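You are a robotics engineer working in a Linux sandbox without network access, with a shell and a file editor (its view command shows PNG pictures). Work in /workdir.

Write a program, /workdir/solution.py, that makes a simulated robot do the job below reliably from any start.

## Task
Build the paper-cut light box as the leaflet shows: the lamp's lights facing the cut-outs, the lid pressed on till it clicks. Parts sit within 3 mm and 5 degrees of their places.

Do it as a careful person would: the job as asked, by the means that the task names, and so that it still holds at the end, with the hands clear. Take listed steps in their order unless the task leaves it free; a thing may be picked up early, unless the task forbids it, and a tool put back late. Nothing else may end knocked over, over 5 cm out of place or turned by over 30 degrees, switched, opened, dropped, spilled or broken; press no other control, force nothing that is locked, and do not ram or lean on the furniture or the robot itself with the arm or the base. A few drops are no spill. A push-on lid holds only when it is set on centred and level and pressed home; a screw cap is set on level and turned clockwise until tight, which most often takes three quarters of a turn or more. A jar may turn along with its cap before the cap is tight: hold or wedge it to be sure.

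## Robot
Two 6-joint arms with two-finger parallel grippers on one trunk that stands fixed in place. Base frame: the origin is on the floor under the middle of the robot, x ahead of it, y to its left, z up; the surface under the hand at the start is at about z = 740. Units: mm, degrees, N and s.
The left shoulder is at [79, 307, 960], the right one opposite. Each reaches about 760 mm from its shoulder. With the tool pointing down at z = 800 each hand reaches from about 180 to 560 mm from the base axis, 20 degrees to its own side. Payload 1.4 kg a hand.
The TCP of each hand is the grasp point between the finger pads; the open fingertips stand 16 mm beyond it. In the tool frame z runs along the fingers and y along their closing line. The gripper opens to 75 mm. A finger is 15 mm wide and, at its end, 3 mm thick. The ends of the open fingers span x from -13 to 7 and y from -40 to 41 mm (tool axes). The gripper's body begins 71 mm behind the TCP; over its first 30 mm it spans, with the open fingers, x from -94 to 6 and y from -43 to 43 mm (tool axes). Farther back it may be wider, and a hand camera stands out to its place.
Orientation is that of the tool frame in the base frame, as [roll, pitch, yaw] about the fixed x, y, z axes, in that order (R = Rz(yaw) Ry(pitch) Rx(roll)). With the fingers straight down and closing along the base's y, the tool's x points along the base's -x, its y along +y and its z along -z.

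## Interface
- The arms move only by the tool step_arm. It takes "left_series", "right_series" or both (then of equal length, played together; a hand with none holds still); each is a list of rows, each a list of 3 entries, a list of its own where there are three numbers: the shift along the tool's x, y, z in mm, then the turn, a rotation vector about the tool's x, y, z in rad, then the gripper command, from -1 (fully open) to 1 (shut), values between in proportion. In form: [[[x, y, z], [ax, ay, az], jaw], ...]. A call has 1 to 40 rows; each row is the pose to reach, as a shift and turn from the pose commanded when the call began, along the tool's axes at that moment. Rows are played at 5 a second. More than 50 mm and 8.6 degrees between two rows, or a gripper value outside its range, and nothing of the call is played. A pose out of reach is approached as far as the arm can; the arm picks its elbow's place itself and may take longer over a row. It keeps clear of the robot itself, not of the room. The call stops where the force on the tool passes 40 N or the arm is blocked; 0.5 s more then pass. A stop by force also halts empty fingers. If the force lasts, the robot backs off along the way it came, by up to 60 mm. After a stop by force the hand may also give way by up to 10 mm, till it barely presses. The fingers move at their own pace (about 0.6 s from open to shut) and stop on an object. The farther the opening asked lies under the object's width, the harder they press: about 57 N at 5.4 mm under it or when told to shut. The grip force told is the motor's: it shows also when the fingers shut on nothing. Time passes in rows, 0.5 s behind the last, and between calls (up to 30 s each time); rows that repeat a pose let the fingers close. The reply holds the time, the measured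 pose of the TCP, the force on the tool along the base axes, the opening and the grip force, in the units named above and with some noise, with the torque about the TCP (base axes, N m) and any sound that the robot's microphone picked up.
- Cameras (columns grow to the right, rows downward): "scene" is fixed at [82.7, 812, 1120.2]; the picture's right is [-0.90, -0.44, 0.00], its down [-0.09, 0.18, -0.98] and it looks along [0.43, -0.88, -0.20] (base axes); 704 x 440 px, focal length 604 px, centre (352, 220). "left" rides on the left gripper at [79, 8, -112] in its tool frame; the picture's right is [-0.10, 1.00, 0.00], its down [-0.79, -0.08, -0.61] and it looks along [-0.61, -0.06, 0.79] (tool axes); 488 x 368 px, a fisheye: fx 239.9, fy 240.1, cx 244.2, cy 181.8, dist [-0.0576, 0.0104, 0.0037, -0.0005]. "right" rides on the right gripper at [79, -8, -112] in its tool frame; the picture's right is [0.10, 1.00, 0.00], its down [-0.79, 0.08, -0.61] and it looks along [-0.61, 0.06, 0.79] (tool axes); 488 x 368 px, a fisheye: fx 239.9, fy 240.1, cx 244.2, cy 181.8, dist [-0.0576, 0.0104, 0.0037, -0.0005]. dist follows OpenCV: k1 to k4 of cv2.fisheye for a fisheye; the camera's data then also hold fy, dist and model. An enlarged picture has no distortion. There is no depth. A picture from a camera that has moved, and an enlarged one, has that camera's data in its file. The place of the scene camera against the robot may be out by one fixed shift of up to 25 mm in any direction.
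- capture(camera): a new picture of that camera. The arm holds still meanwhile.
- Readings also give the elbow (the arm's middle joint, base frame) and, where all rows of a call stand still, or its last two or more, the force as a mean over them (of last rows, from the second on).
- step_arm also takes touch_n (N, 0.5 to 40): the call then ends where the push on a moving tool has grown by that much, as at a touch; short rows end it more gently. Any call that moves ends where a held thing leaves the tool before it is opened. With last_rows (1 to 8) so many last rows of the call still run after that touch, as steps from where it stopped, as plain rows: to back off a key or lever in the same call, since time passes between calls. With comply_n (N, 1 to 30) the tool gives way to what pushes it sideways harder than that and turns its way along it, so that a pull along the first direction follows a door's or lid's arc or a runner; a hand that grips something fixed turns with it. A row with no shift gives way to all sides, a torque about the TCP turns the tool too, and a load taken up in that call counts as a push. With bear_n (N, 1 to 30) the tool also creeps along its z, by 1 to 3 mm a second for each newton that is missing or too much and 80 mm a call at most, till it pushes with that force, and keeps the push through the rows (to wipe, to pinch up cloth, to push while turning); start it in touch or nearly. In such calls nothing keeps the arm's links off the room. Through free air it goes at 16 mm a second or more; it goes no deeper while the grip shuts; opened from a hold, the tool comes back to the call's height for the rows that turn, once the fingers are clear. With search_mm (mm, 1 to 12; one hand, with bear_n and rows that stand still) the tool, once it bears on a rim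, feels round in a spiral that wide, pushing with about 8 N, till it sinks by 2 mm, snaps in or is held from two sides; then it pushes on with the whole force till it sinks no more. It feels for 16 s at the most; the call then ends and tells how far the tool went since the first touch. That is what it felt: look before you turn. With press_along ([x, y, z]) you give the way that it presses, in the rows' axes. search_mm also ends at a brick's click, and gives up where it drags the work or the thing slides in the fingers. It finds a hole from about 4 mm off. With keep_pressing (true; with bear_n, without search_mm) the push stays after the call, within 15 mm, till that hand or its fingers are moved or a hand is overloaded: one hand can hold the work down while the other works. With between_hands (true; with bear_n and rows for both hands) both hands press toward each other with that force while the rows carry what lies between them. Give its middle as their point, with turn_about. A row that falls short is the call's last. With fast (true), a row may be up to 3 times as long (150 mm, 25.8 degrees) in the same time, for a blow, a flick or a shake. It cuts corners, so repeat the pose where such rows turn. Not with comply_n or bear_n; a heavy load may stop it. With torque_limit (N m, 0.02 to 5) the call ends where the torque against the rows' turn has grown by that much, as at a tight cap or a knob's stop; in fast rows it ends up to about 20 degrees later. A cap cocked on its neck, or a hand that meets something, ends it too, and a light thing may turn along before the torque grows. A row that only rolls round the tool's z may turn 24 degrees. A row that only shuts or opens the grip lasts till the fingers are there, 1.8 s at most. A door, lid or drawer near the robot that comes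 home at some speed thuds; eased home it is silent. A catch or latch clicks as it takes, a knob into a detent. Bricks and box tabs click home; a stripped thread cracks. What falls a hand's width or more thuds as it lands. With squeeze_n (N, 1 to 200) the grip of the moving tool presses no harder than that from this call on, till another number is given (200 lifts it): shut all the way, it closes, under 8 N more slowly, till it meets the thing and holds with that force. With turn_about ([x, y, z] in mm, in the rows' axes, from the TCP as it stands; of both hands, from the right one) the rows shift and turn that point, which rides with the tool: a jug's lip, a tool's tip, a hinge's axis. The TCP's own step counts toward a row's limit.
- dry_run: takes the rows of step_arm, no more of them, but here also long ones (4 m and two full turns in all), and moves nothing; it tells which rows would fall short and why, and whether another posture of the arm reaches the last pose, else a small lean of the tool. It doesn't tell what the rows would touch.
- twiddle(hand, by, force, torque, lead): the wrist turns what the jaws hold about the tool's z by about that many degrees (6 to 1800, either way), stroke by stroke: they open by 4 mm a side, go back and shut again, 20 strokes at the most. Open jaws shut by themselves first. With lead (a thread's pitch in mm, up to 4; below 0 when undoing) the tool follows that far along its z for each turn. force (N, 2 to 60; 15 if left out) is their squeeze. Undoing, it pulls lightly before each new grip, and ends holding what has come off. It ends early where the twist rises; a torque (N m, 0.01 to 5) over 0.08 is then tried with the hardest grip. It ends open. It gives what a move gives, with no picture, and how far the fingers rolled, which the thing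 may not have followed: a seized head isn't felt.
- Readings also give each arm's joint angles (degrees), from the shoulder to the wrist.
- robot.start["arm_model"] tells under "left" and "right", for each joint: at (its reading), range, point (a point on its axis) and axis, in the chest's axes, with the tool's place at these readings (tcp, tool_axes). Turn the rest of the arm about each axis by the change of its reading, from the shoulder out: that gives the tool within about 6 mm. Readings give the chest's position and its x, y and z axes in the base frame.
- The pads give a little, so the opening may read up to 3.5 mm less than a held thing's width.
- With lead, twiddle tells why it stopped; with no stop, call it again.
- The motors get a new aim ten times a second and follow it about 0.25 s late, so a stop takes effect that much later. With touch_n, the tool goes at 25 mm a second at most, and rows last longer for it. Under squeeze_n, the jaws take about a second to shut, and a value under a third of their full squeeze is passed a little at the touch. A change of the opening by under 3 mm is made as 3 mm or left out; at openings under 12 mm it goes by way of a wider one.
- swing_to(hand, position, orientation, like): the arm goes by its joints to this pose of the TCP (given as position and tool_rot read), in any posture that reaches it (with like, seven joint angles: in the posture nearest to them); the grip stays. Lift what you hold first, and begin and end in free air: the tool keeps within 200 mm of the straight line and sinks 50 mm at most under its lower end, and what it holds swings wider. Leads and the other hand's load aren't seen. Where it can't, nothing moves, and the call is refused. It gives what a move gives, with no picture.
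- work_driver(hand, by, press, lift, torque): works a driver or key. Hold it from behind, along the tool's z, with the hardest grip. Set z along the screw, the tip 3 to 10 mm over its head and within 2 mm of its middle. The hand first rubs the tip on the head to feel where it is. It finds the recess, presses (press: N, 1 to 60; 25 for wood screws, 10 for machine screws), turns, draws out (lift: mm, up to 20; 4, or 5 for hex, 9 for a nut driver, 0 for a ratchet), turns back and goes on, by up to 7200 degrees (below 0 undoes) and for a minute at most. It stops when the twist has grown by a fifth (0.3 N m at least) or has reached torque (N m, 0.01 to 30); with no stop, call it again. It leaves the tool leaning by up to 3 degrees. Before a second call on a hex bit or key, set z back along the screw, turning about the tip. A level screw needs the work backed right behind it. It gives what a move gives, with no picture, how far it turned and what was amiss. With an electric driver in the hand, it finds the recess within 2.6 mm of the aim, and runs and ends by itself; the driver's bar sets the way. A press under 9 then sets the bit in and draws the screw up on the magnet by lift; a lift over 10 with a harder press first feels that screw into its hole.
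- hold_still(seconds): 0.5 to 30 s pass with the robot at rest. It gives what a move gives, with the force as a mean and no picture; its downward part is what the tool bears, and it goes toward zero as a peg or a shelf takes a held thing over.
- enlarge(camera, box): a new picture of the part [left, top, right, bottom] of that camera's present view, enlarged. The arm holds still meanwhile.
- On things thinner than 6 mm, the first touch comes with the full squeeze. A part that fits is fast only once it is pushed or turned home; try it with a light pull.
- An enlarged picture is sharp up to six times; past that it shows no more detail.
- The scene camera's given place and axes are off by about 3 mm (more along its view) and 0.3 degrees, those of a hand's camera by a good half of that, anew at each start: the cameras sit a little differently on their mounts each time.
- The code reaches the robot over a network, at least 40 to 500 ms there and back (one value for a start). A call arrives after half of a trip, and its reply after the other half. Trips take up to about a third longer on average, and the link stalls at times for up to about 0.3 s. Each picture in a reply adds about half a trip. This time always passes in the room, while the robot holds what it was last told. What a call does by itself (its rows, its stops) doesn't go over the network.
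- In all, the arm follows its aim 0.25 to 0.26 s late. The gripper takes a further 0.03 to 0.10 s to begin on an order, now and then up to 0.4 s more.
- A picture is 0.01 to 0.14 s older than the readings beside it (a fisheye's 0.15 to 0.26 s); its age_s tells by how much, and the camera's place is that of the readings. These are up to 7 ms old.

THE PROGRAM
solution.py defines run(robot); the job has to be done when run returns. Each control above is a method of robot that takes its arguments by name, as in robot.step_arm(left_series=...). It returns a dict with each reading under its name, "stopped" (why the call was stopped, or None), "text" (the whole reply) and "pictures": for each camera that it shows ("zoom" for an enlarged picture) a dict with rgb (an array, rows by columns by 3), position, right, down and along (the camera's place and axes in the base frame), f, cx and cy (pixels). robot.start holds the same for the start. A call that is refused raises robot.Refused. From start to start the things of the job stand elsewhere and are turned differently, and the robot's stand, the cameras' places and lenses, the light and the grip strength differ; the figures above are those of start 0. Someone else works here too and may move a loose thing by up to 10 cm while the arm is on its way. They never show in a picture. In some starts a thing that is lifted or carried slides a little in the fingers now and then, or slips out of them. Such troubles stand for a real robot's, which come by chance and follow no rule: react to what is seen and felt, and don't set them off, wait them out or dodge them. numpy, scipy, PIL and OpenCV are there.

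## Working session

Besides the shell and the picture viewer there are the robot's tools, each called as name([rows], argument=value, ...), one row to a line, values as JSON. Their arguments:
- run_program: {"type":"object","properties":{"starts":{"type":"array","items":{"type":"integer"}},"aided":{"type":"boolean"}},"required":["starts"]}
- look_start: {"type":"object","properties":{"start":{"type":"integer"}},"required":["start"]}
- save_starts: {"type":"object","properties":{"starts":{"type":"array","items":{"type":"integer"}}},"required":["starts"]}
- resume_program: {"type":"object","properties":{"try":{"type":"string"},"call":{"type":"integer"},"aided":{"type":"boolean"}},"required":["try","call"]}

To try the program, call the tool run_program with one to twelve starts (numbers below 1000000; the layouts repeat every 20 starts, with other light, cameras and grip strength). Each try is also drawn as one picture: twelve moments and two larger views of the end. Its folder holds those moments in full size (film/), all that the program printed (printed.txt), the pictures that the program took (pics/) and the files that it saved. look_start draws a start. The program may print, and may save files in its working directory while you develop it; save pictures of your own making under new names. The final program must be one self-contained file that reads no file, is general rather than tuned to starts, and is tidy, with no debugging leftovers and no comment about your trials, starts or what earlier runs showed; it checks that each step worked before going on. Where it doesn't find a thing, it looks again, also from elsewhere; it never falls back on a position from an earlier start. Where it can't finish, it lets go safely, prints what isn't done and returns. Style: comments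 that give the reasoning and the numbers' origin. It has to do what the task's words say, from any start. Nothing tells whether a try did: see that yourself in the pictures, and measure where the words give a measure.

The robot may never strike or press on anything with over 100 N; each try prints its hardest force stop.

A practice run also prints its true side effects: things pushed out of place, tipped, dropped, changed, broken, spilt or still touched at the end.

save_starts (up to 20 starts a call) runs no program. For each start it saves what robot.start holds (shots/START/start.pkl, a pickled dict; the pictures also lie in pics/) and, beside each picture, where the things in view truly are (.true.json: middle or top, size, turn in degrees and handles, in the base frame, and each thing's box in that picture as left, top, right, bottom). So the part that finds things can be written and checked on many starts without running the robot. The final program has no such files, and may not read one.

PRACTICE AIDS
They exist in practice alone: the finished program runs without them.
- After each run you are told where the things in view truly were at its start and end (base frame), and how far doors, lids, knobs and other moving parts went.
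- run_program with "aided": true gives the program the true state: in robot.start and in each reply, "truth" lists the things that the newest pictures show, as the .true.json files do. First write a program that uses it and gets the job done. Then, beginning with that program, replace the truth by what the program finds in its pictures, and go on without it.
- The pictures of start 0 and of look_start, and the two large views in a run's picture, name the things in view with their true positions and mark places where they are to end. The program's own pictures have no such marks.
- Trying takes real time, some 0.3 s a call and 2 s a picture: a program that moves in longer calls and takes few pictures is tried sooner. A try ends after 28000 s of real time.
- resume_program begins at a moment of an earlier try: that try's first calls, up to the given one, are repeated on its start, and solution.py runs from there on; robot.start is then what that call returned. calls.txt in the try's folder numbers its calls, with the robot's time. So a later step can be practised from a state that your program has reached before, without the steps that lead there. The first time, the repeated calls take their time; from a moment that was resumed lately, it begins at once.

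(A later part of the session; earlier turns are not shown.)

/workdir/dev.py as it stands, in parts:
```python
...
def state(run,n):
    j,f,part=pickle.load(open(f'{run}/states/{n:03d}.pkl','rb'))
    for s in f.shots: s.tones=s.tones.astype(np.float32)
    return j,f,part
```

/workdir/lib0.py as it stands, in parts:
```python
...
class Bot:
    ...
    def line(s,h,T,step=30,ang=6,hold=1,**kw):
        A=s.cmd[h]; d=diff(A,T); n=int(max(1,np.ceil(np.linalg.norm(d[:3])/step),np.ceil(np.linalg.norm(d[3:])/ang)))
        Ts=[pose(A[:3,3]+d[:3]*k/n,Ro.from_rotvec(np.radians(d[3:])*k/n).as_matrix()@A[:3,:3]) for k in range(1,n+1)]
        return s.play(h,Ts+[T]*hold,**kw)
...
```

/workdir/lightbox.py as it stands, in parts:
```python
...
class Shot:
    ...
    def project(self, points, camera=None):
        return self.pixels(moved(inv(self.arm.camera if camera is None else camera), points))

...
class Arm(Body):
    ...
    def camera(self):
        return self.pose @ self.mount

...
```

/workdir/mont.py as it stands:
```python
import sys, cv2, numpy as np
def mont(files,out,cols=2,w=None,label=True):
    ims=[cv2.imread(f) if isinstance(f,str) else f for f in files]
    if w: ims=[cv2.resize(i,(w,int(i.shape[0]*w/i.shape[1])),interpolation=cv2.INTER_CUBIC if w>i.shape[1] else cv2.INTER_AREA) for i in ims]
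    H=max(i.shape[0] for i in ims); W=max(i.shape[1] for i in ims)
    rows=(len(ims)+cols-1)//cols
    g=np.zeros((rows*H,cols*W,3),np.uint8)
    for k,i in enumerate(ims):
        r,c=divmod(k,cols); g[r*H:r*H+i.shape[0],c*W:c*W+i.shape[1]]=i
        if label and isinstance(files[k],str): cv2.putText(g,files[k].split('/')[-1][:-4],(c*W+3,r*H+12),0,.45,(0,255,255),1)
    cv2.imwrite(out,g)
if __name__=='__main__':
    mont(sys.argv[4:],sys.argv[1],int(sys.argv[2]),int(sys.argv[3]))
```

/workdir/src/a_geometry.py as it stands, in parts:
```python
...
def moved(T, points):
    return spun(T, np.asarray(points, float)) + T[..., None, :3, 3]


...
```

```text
truly, at the start (base frame, mm): snowman cut-out middle [490.0, -200.0, 798.0], turned -90.0 degrees; fir tree cut-out middle [380.0, 250.0, 798.0], turned -90.0 degrees; village cut-out middle [380.0, -200.0, 798.0], turned -90.0 degrees; mountain cut-out middle [570.0, 250.0, 798.0], turned -90.0 degrees; night sky cut-out middle [475.0, 250.0, 798.0], turned -90.0 degrees; battery lamp panel middle [585.0, -200.0, 797.0], turned -90.0 degrees; light box lid middle [374.0, 33.0, 767.0], turned -80.0 degrees; light box board middle [470.0, 25.0, 753.0], turned -90.0 degrees; light box frame middle [530.0, 25.0, 806.0], turned -90.0 degrees
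truly, at the end (base frame, mm): snowman cut-out middle [457.0, 23.0, 930.0], turned -90.0 degrees; fir tree cut-out middle [340.0, 249.0, 798.0], turned -90.0 degrees; village cut-out middle [342.0, -201.0, 798.0], turned -90.0 degrees; mountain cut-out middle [530.0, 250.0, 798.0], turned -90.0 degrees; night sky cut-out middle [435.0, 250.0, 798.0], turned -90.0 degrees; battery lamp panel middle [547.0, -200.0, 797.0], turned -90.0 degrees; light box lid middle [335.0, 32.0, 767.0], turned -80.0 degrees; light box frame middle [491.0, 25.0, 806.0], turned -90.0 degrees; light box board middle [431.0, 25.0, 753.0], turned -90.0 degrees; light box leaflet middle [780.0, 7.0, 873.0], turned -79.0 degrees
[3 c13] l brd 0.72 frm 0.20 [60.4 -0.5  0.2] anc [237]
    settle 0.5->0.5 in 0 
    search frame 0.00
   [4 c15] l brd 0.83 frm 0.00 [60.4 -0.5  0.2] anc [199]
    settle 0.5->0.5 in 0 
  grip left 0 -> 22.4 c16
   [5 c19] r brd 0.85 frm 0.73 [60.4 -0.5  0.2] anc [283]
    settle 2.8->0.7 in 1 
    search frame 0.50
   [6 c22] r brd 0.81 frm 0.50 [60.4 -0.4  0.2] anc [220]
    settle 1.6->0.8 in 2 
    search frame 0.00
   [7 c26] r brd 0.77 frm 0.00 [60.4 -0.4  0.2] anc [167]
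    settle 0.6->0.6 in 0 
  grip right 0 -> 22.4 c27
  board moved [-39.08   0.14   0.     0.     0.     0.2 ]
  grip left 58.8 -> 58.4 c36
  grip right 58.8 -> 58.6 c38
   [8 c41] lr brd 0.79 frm 0.97 [60.6  0.   0.1] anc [277, 276]
board [429.51  27.2  748.05  -0.08   0.09   0.  ]
== snowman t=257 c41 right th 60.0 cam low tcp [ 0.  -3.9 94. ]
   [9 c45] r brd 0.71 frm 0.62 [60.5  0.1  0.1] anc [423] part 0.75/68 at [  20.  -225.3    0.     0.    -0.2   -0.2] th 59.6 cam low tcp [ -2.5  -4.8 128.7] n [-0.2 -0.2] w 37.6
    settle 1.8->0.7 in 1 
   [10 c48] r brd 0.74 frm 0.52 [60.3  0.2  0. ] anc [398] part 0.65/66 at [  19.9 -225.4   -0.     0.    -0.1   -0.4] th 59.6 cam low tcp [ -0.2  -2.1 110.3] n [-0.  -0.3] w 37.6
    settle 0.8->0.8 in 0 
   [11 c50] r brd 0.70 frm 0.67 [60.2  0.2  0. ] anc [392] part 0.68/76 at [  20.1 -224.9   -0.     0.     0.3   -0.4] th 59.6 cam low tcp [-0.4 -1.5 93.7] n [ 0.3 -0.5] w 37.6
    settle 1.3->0.2 in 1 
  grip right 0 -> 1.0 c52
  no route left
  no route left
  no route left
  no route left
  no route left
  no route left
  no route left
  no route left
  no route left
  no route left
  no route left
  no route left
Traceback (most recent call last):
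  File "solution.py", line 6, in run
    try: j.build()
         ~~~~~~~^^
  File "/workdir/lightbox.py", line 1501, in build
    self.fit(part)
    ~~~~~~~~^^^^^^
  File "/workdir/lightbox.py", line 1480, in fit
    self.bring_over(part)
    ~~~~~~~~~~~~~~~^^^^^^
  File "/workdir/lightbox.py", line 1399, in bring_over
    self.watch(self.other(arm), targets,
    ~~~~~~~~~~^^^^^^^^^^^^^^^^^^^^^^^^^^
  File "/workdir/lightbox.py", line 1005, in watch
    raise Trouble(f'the {arm.name} camera finds no place to look from')
lightbox.Trouble: the left camera finds no place to look from

time 326.10426783561707 calls 55

start 117: the program ran to its end; ended at 144 s after 47 calls; force stops 0; side effects: none; picture: runs/017_start117/film.png
truly, at the start (base frame, mm): snowman cut-out middle [540.0, -150.0, 798.0], turned -90.0 degrees; fir tree cut-out middle [430.0, 300.0, 798.0], turned -90.0 degrees; village cut-out middle [430.0, -150.0, 798.0], turned -90.0 degrees; mountain cut-out middle [620.0, 300.0, 798.0], turned -90.0 degrees; night sky cut-out middle [525.0, 300.0, 798.0], turned -90.0 degrees; battery lamp panel middle [635.0, -150.0, 797.0], turned -90.0 degrees; light box lid middle [440.0, 75.0, 767.0], turned -90.0 degrees
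truly, at the end (base frame, mm): snowman cut-out middle [455.0, -149.0, 798.0], turned -90.0 degrees; fir tree cut-out middle [343.0, 300.0, 798.0], turned -90.0 degrees; village cut-out middle [345.0, -150.0, 798.0], turned -90.0 degrees; mountain cut-out middle [534.0, 301.0, 798.0], turned -90.0 degrees; night sky cut-out middle [439.0, 301.0, 798.0], turned -90.0 degrees; battery lamp panel middle [550.0, -149.0, 797.0], turned -90.0 degrees; light box lid middle [354.0, 75.0, 767.0], turned -90.0 degrees; light box board middle [434.0, 76.0, 753.0], turned -90.0 degrees; light box frame middle [494.0, 76.0, 806.0], turned -90.0 degrees
3 -0.2  0.1] anc [702, 579]
    mat lid True [-79.6   0.4   0.    0.   -0.    0. ]
board [517.81  70.55 745.02   0.08  -0.12  -1.24] [('snowman', array([  20., -225.])), ('fir tree', array([-90., 225.])), ('village', array([ -90., -225.])), ('mountain', array([100., 225.])), ('night sky', array([  5., 225.]))]
== slide to 420 c8
   [2 c11] l brd 0.55 frm 0.64 [60.3 -0.3  0.1] anc [264]
    settle 2.1->0.8 in 1 
    search frame 0.24
   [3 c14] l brd 0.78 frm 0.24 [60.3 -0.3  0.1] anc [218]
    settle 0.3->0.3 in 0 
    search frame 0.00
   [4 c16] l brd 0.68 frm 0.00 [60.3 -0.3  0.1] anc [170]
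    settle 0.4->0.4 in 0 
  grip left 0 -> 22.4 c17
   [5 c20] r brd 0.87 frm 0.95 [60.3 -0.3  0.1] anc [307]
    settle 2.3->1.0 in 1 
    search frame 0.35
   [6 c23] r brd 0.82 frm 0.35 [60.3 -0.3  0.1] anc [223]
    settle 1.6->0.6 in 1 
    search frame 0.00
   [7 c26] r brd 0.71 frm 0.00 [60.3 -0.3  0.1] anc [167]
    settle 0.4->0.4 in 0 
  grip right 0 -> 22.4 c27
  board moved [-88.1   -0.19   0.     0.     0.     0.  ]
  grip left 58.8 -> 58.5 c42
  grip right 58.8 -> 58.5 c44
   [8 c47] lr brd 0.84 frm 0.99 [60.3  0.1  0.1] anc [304, 302]
board [423.03  69.57 746.41  -0.04   0.34  -1.02]
== snowman t=255 c47 right th 68.0 cam low tcp [ 0.  -4.8 97. ]
  no route right
  no route left
Traceback (most recent call last):
  File "solution.py", line 6, in run
    try: j.build()
         ~~~~~~~^^
  File "/workdir/lightbox.py", line 1501, in build
    self.fit(part)
    ~~~~~~~~^^^^^^
  File "/workdir/lightbox.py", line 1477, in fit
    self.take(part)
    ~~~~~~~~~^^^^^^
  File "/workdir/lightbox.py", line 1344, in take
    if self.close_in(arm, part, grip, {part: STANDING if part is self.lid else IN_HOLDER}):
       ~~~~~~~~~~~~~^^^^^^^^^^^^^^^^^^^^^^^^^^^^^^^^^^^^^^^^^^^^^^^^^^^^^^^^^^^^^^^^^^^^^^
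  File "/workdir/dev.py", line 46, in f
    r=g(*a,**k)
  File "/workdir/lightbox.py", line 1289, in close_in
    self.go(arm, part.pose @ raised(grip, APPROACH))
    ~~~~~~~^^^^^^^^^^^^^^^^^^^^^^^^^^^^^^^^^^^^^^^^^
  File "/workdir/lightbox.py", line 959, in go
    self.travel(arm, np.clip(arm.joints_at(T), LOWEST, HIGHEST))
    ~~~~~~~~~~~^^^^^^^^^^^^^^^^^^^^^^^^^^^^^^^^^^^^^^^^^^^^^^^^^
  File "/workdir/lightbox.py", line 950, in travel
    self.park(other)
    ~~~~~~~~~^^^^^^^
  File "/workdir/lightbox.py", line 967, in park
    raise Trouble(f'the {arm.name} arm cannot draw back')
lightbox.Trouble: the left arm cannot draw back

time 263.89117884635925 calls 47

start 119: the program ran to its end; ended at 1178 s after 462 calls; force stops 0; side effects: none; picture: runs/017_start119/film.png
truly, at the start (base frame, mm): snowman cut-out middle [390.0, -300.0, 798.0], turned -90.0 degrees; fir tree cut-out middle [280.0, 150.0, 798.0], turned -90.0 degrees; village cut-out middle [280.0, -300.0, 798.0], turned -90.0 degrees; mountain cut-out middle [470.0, 150.0, 798.0], turned -90.0 degrees; night sky cut-out middle [375.0, 150.0, 798.0], turned -90.0 degrees; battery lamp panel middle [485.0, -300.0, 797.0], turned -90.0 degrees; light box lid middle [275.0, -119.0, 767.0], turned -98.0 degrees; light box frame middle [430.0, -75.0, 806.0], turned -90.0 degrees; light box board middle [370.0, -75.0, 753.0], turned -90.0 degrees
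truly, at the end (base frame, mm): snowman cut-out middle [395.0, -75.0, 806.0], turned -90.0 degrees; fir tree cut-out middle [408.0, -75.0, 806.0], turned -90.0 degrees; light box lid middle [430.0, -75.0, 877.0], turned -90.0 degrees
0.68 [61.2 -3.1 -0.2] anc [519, 330] part 0.76/631 seat [  2.9  -0.6 120.7   0.7  -1.1   0.1] th -2.7 cam low tcp [-1.7  3.7 35.4] n [-29.8   0.9] w 22.8
    settle 2.4->0.5 in 3 
   [70 c400] lr brd 0.72 frm 0.70 [59.3  0.1 -0. ] anc [507, 364] part 0.78/581 seat [  8.1  -5.9 117.3  -0.3   0.   -0.8] th -2.2 cam low tcp [-1.5  3.  35.5] n [-29.9   0.5] w 22.8
    settle 10.0->1.3 in 8 [[-0.1, -0.2, -0.4, -0.1, -0.0, -0.1], [0.5, 1.9, 1.2, 0.9, 1.0, 0.8]]
   [71 c412] lr brd 0.77 frm 0.78 [59.5  1.8 -0.1] anc [466, 402] part 0.80/584 seat [ -0.    4.3 121.   -0.1   0.4   0. ] th -2.3 cam low tcp [-0.7  3.  34.9] n [-30.    0.3] w 22.8
  FAIL line_up
   [72 c418] lr brd 0.80 frm 0.76 [60.5  1.7 -0.1] anc [647, 179] part 0.74/568 seat [  0.4   6.4 137.1   0.4   0.8   0.1] th -2.6 cam low tcp [ 0.1  3.2 34.3] n [-30.    0.2] w 22.8
    settle 2.9->0.6 in 1 
   [73 c424] lr brd 0.77 frm 0.81 [60.3  1.3 -0.2] anc [547, 461] part 0.81/566 seat [  3.5  -1.1 118.   -0.1  -0.2  -0.4] th -1.9 cam low tcp [-2.   2.3 35.6] n [-30.2   0.8] w 22.8
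    settle 3.5->0.9 in 3 
   [74 c431] lr brd 0.82 frm 0.76 [60.5  0.3 -0.1] anc [530, 391] part 0.76/565 seat [  0.1   1.1 121.3   1.    0.1   0.1] th -2.4 cam low tcp [-0.5  3.1 34.7] n [-29.9   0.2] w 22.8
    settle 1.6->0.8 in 2 
   [75 c437] lr brd 0.80 frm 0.76 [60.3  0.6 -0.1] anc [532, 432] part 0.78/568 seat [  2.4  -1.3 120.5   0.1  -0.4  -0.2] th -1.9 cam low tcp [-1.6  2.8 35.9] n [-30.1   0.3] w 22.8
    settle 2.1->0.9 in 1 
   [76 c442] lr brd 0.79 frm 0.76 [60.3  1.  -0. ] anc [543, 384] part 0.78/567 seat [  1.9   0.6 121.3   0.7   0.    0. ] th -1.8 cam low tcp [-1.7  2.8 35.9] n [-30.1   0.4] w 22.8
  dip [  0.3  -0.3 112.2   0.1   1.2   0. ] c443
   [77 c445] lr brd 0.80 frm 0.77 [60.2  1.2 -0.1] anc [215, 185] part 0.85/275 seat [  0.   -0.6 112.2  -0.4   0.3  -0. ] th -1.2 cam low tcp [-0.9  2.6 36.2] n [-30.3  -0.4] w 22.8
  press 3 [-1.86, -0.53, 3.66] [ 0.   0.1  0.1 -0.1  0.2  0. ]
  press 6 [-2.97, -1.54, 7.46] [-0.   0.2  0.2 -0.2  0.3 -0. ]
  press 9 [-2.63, -0.92, 10.5] [-0.   0.3  0.3 -0.3  0.3 -0. ]
  press 12 [-1.79, -0.52, 13.37] [-0.   0.5  0.2 -0.3  0.3 -0. ]
   TEXT 450 heard: snap
  press 15 [-2.49, -0.75, 16.36] [-0.   0.6  0.4 -0.3  0.3 -0. ]
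  press 0 [-0.67, -0.6, 0.75] [-0.1 -0.3 -0.3  0.1 -0.3  0. ]
  grip right 54 -> 54.0 c452
   [78 c457] lr brd 0.82 frm 0.79 [60.3  1.6 -0.2] anc [712, 698] part 0.87/601 seat [  0.   -0.4 110.1  -0.5  -0.2  -0. ]
time 1603.7971804141998 calls 462
```

```bash
cd /workdir; head -42 runs/017_start101/printed.txt | cut -c1-200; python -c "
import cv2,numpy as np
ims=[cv2.imread(f'runs/017_start101/fits/{n:03d}.jpg') for n in (4,5,11)]
w=max(i.shape[1] for i in ims)
cv2.imwrite('/tmp/a.jpg',np.vstack([np.pad(i,((0,0),(0,w-i.shape[1]),(0,0))) for i in ims]))"
```

```text
   [1 c8] lr brd 0.75 frm 0.70 [60.5 -0.5  0.1] anc [557, 586]
    mat lid True [-99.7 -61.1   0.    0.   -0.  -70.7]
board [419.57 -20.13 746.4   -0.06   0.01   1.77] [('snowman', array([  20., -225.])), ('fir tree', array([-90., 225.])), ('village', array([ -90., -225.])), ('mountain', array([100., 225.])), ('night
== snowman t=88 c8 right th 36.0 cam low tcp [ 0.   0.6 98.9]
   [2 c11] r brd 0.67 frm 0.51 [60.4 -0.4  0.1] anc [471] part 0.67/107 at [  20.  -224.9    0.    -0.     0.1   -0.1] th 35.8 cam low tcp [ -2.4   4.9 131.2] n [ 0.5 -0.7] w 38.1
    settle 0.9->0.9 in 0 
    search frame 0.46
    mat frame True [56.5  2.  -0.  -0.  -0.   2.9]
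   [3 c13] r brd 0.70 frm 0.60 [56.5  2.   2.9] anc [516] part 0.75/114 at [  19.8 -224.8    0.    -0.     0.    -0.2] th 36.4 cam low tcp [  0.6  -1.  115.7] n [0.  0.2] w 38.1
    settle 0.7->0.7 in 0 
   [4 c15] r brd 0.68 frm 0.62 [56.6  2.   2.9] anc [523] part 0.77/120 at [  19.6 -224.6    0.    -0.     0.1   -0.3] th 36.0 cam low tcp [ 1.1 -0.7 99.3] n [-0.3  0.3] w 38.1
    settle 1.1->0.5 in 1 
  grip right 0 -> 1.1 c17
   [5 c24] lr brd 0.77 frm 0.78 [60.3 -1.1  0. ] anc [773, 913] part 0.41/403 seat [ -8.4 -10.6 132.9   0.3   0.4   4.5] th 35.1 cam low tcp [ 0.6 12.7 97.6] n [-1.1  0.8] w 1.1
    settle 2.0->0.8 in 5 
    search snowman 0.39
   [6 c34] lr brd 0.74 frm 0.73 [60.1 -1.5  0. ] anc [774, 816] part 0.50/433 seat [  2.3  13.2 118.9   1.2   0.5  -0.7] th 34.9 cam low tcp [-3.9  3.2 98.8] n [0.8 2.1] w 1.1
    settle 11.5->1.6 in 8 [[0.0, -0.1, 0.1, -0.2, 0.0, -0.1], [0.5, 1.4, 0.9, 0.9, 0.8, 0.6]]
   [7 c46] lr brd 0.75 frm 0.72 [60.2 -1.4 -0. ] anc [780, 772] part 0.50/424 seat [  2.3   2.5 121.1   0.5   0.5   0.2] th 35.0 cam low tcp [-4.1  3.1 99. ] n [1.  2.1] w 1.1
    settle 1.5->2.4 in 8 [[0.0, -0.1, 0.1, -0.2, 0.0, -0.0], [0.5, 1.4, 0.9, 0.9, 0.8, 0.6]]
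   [8 c58] lr brd 0.74 frm 0.73 [60.1 -1.6  0. ] anc [793, 784] part 0.52/422 seat [  3.1   2.1 121.7   0.4   0.4   0. ] th 35.1 cam low tcp [-3.9  3.2 98.8] n [1. 2.] w 1.1
    settle 2.2->2.6 in 8 [[0.1, -0.1, 0.1, -0.2, 0.0, 0.0], [0.5, 1.4, 0.9, 0.9, 0.8, 0.6]]
   [9 c70] lr brd 0.75 frm 0.74 [60.1 -1.5  0. ] anc [798, 817] part 0.51/423 seat [  3.9   0.9 121.7   0.1   0.2  -0.3] th 35.1 cam low tcp [-3.8  3.  98.7] n [0.9 2. ] w 1.1
    settle 3.2->2.0 in 8 [[0.1, -0.1, 0.1, -0.2, -0.1, 0.1], [0.5, 1.4, 0.9, 0.9, 0.8, 0.6]]
   [10 c82] lr brd 0.74 frm 0.71 [60.2 -1.4  0. ] anc [787, 796] part 0.48/417 seat [  4.4  -0.6 119.    0.1   0.6  -0. ] th 35.0 cam low tcp [ -6.1   5.  100.3] n [1.1 2.2] w 1.1
    settle 4.2->1.8 in 8 [[0.0, -0.1, 0.1, -0.2, -0.1, -0.1], [0.5, 1.4, 0.9, 0.9, 0.8, 0.6]]
    search snowman 0.48
   [11 c94] lr brd 0.75 frm 0.72 [60.2 -1.4 -0. ] anc [777, 787] part 0.49/420 seat [  2.8   1.6 120.9   0.1   0.5   0.2] th 35.1 cam low tcp [ -6.2   4.7 100.5] n [1.2 2.2] w 1.1
  dip [  0.5  -0.3 100.6  -1.1   2.5   0.1] c96
    search snowman 0.49
   [12 c99] lr brd 0.78 frm 0.71 [59.9 -2.1 -0.4] anc [453, 438] part 0.49/158 seat [ 2.5 -1.3 76.1  1.3  0.  -0. ] th 33.9 cam low tcp [ -6.5   6.8 102.5] n [1.5 2.3] w 1.1
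   [13 c102] lr brd 0.68 frm 0.58 [58.9 -2.3 -0.8] anc [409, 364] part 0.57/131 seat [ 0.3 -0.9 44.8  0.2  0.1 -1.5] th 34.5 cam low tcp [ -6.8   3.4 102.4] n [2.1 2.6] w 1.1
  FAIL slide_down
    search frame 0.22
    mat frame False [59.4  0.3 -0.   0.  -0.  -0.5]
    search snowman 0.46
   [14 c109] lr brd 0.62 frm 0.22 [59.2  3.4 -0.7] anc [311, 465] part 0.47/461 seat [-11.4 -10.6 120.9  -2.    2.3   0.7] th 33.9 cam low tcp [ -5.9   3.7 108.8] n [1.5 2.5] w 1.1
    search frame 0.18
    mat frame False [60.1  3.2 -0.   0.  -0.  -1.2]
   [15 c115] lr brd 0.60 frm 0.19 [61.1  0.4 -1.5] anc [291, 419] part 0.49/409 seat [ -8.3  -5.7 128.   -1.3   2.1   0.1] th 34.6 cam low tcp [ -6.2   7.  105.6] n [1.8 2.6] w 1.1
    search frame 0.20
    mat frame False [60.1 -0.6 -0.   0.  -0.  -1.2]
```

View /tmp/a.jpg

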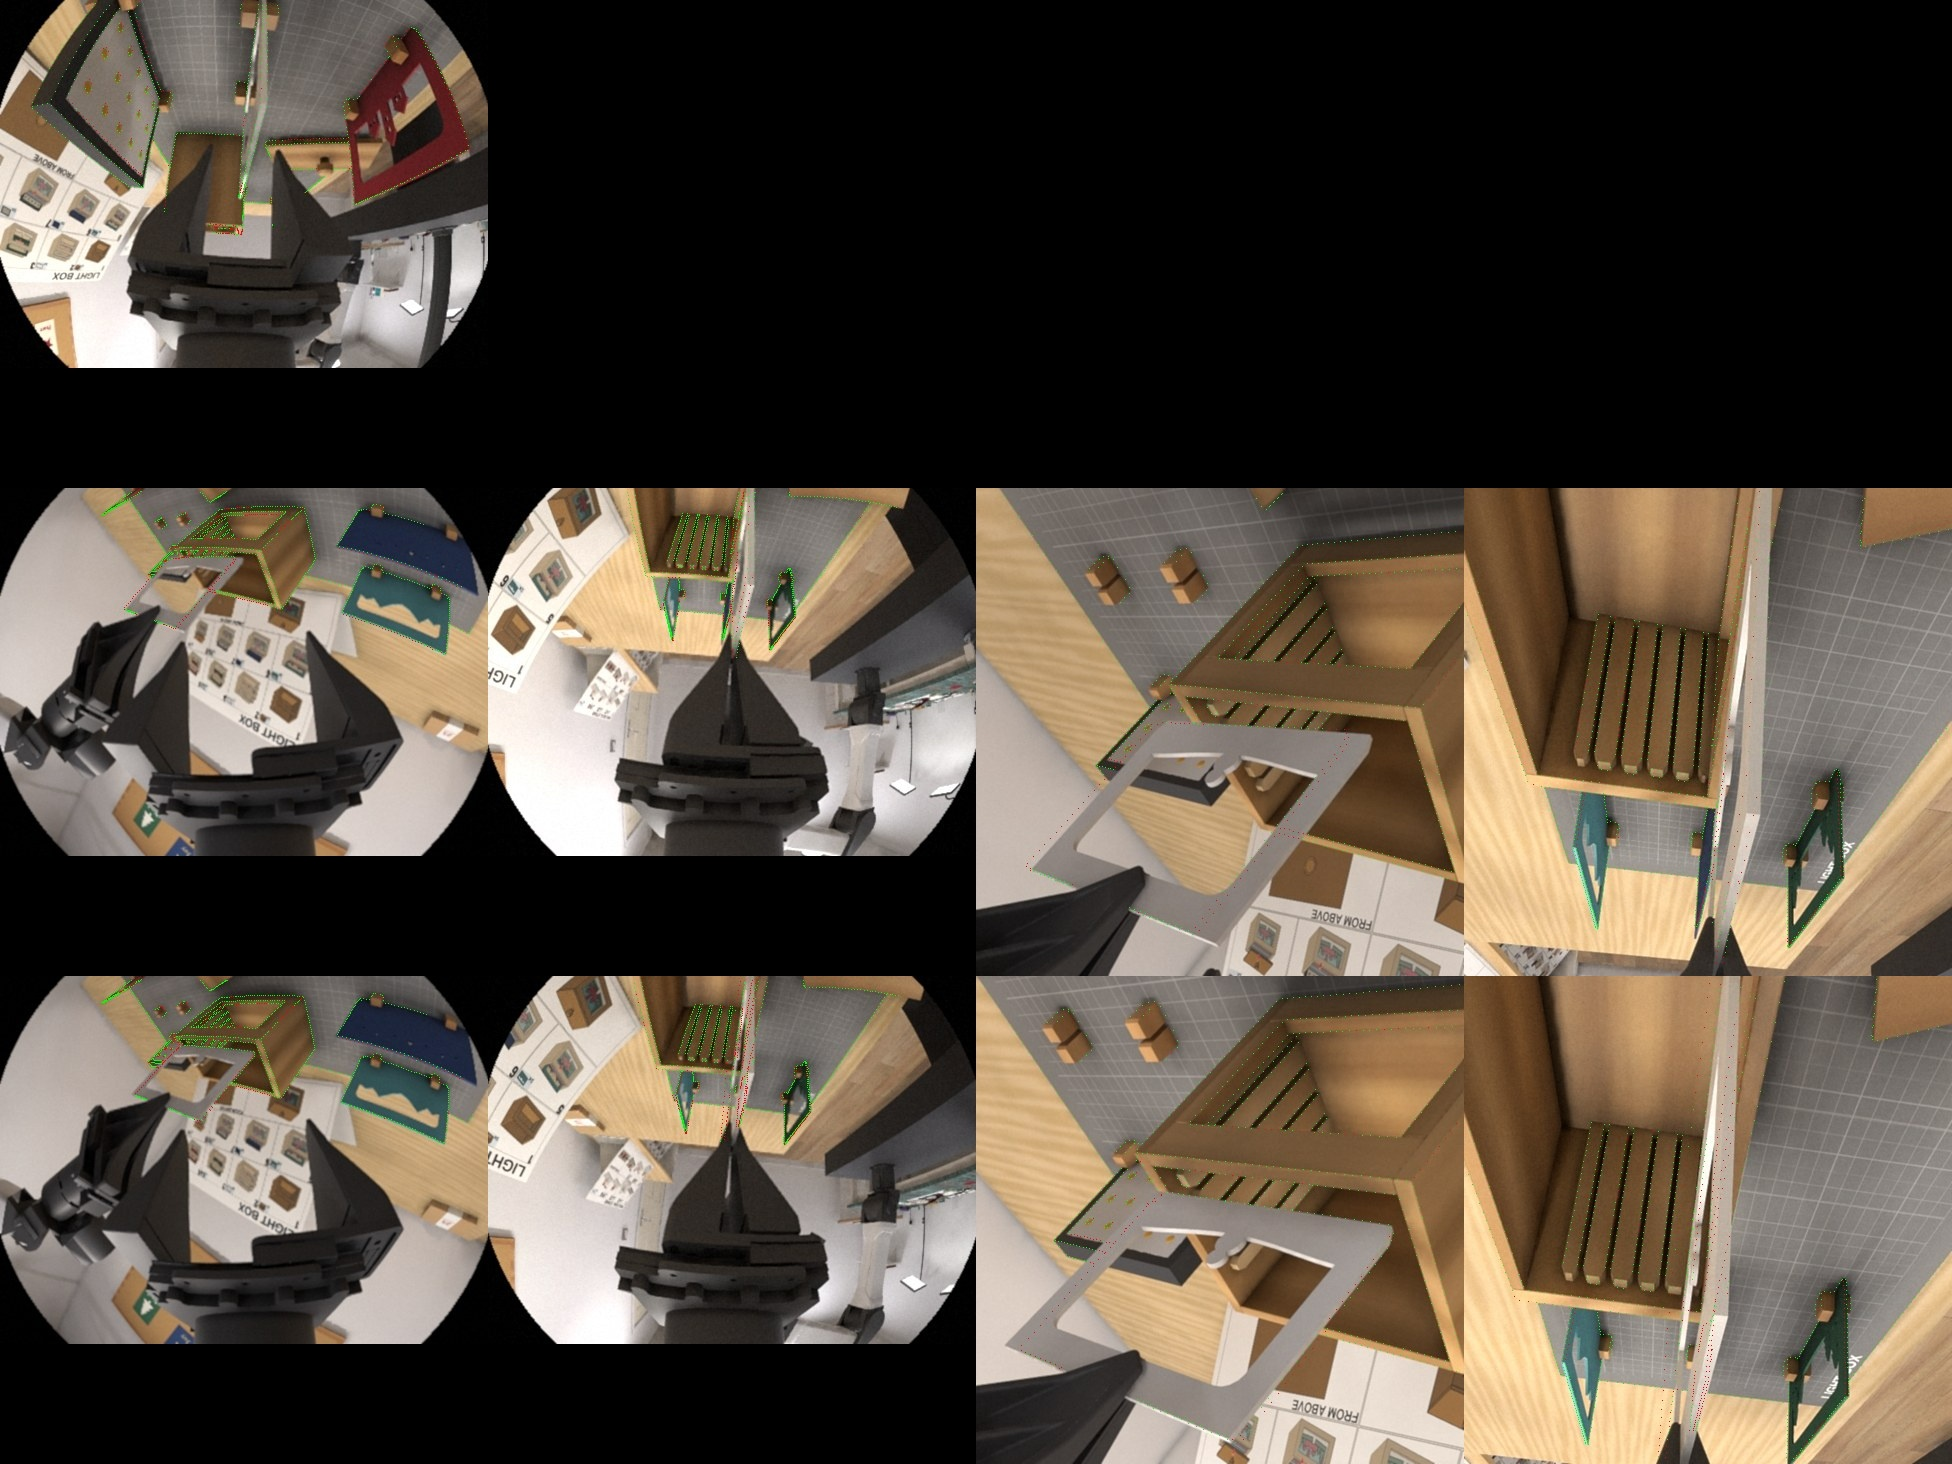

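```bash
cd /workdir; cat > t31.py <<'E'
from dev import *
ims=[]; done=set()
run='runs/016_start29'
for n in range(5,45):
    j,f,part=state(run,n)
    if part is None or part.parent not in j.arms or len(f.shots)<4 or part.name in done: continue
    done.add(part.name)
    s=[s for s in f.shots if s.dist is None and s.arm is not part.parent][0]
    eye=moved(inv(part.pose),[s.arm.camera[:3,3]])[0]; print(n,part.name,eye)
    k=4; ys=np.arange(80,-80,-1/k); zs=np.arange(105,-7,-1/k)
    Z,Y=np.meshgrid(zs,ys,indexing='ij')
    P=np.stack([np.full(Z.shape,1*np.sign(eye[0])),Y,Z],-1).reshape(-1,3)
    px=s.project(moved(part.pose,P)).reshape(*Z.shape,2).astype(np.float32)
    im=cv2.remap(np.ascontiguousarray(s.rgb[...,::-1]),px,None,cv2.INTER_CUBIC)
    for y in range(-70,71,10): cv2.line(im,(int((80-y)*k),0),(int((80-y)*k),12),(0,255,255))
    for z in range(0,101,10): cv2.line(im,(0,int((105-z)*k)),(12,int((105-z)*k)),(0,255,255))
    cv2.rectangle(im,(42,20),(598,420),(0,255,0))
    ims.append(im)
mont(ims,'/tmp/a.png',3)
E
python t31.py
```

```text
5 snowman [-177.35  123.81  190.2 ]
14 fir tree [-199.72  155.96  135.8 ]
22 village [-192.12  169.98  184.31]
31 mountain [-172.37 -197.52  121.7 ]
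39 night sky [-211.23  -75.74  116.74]
```

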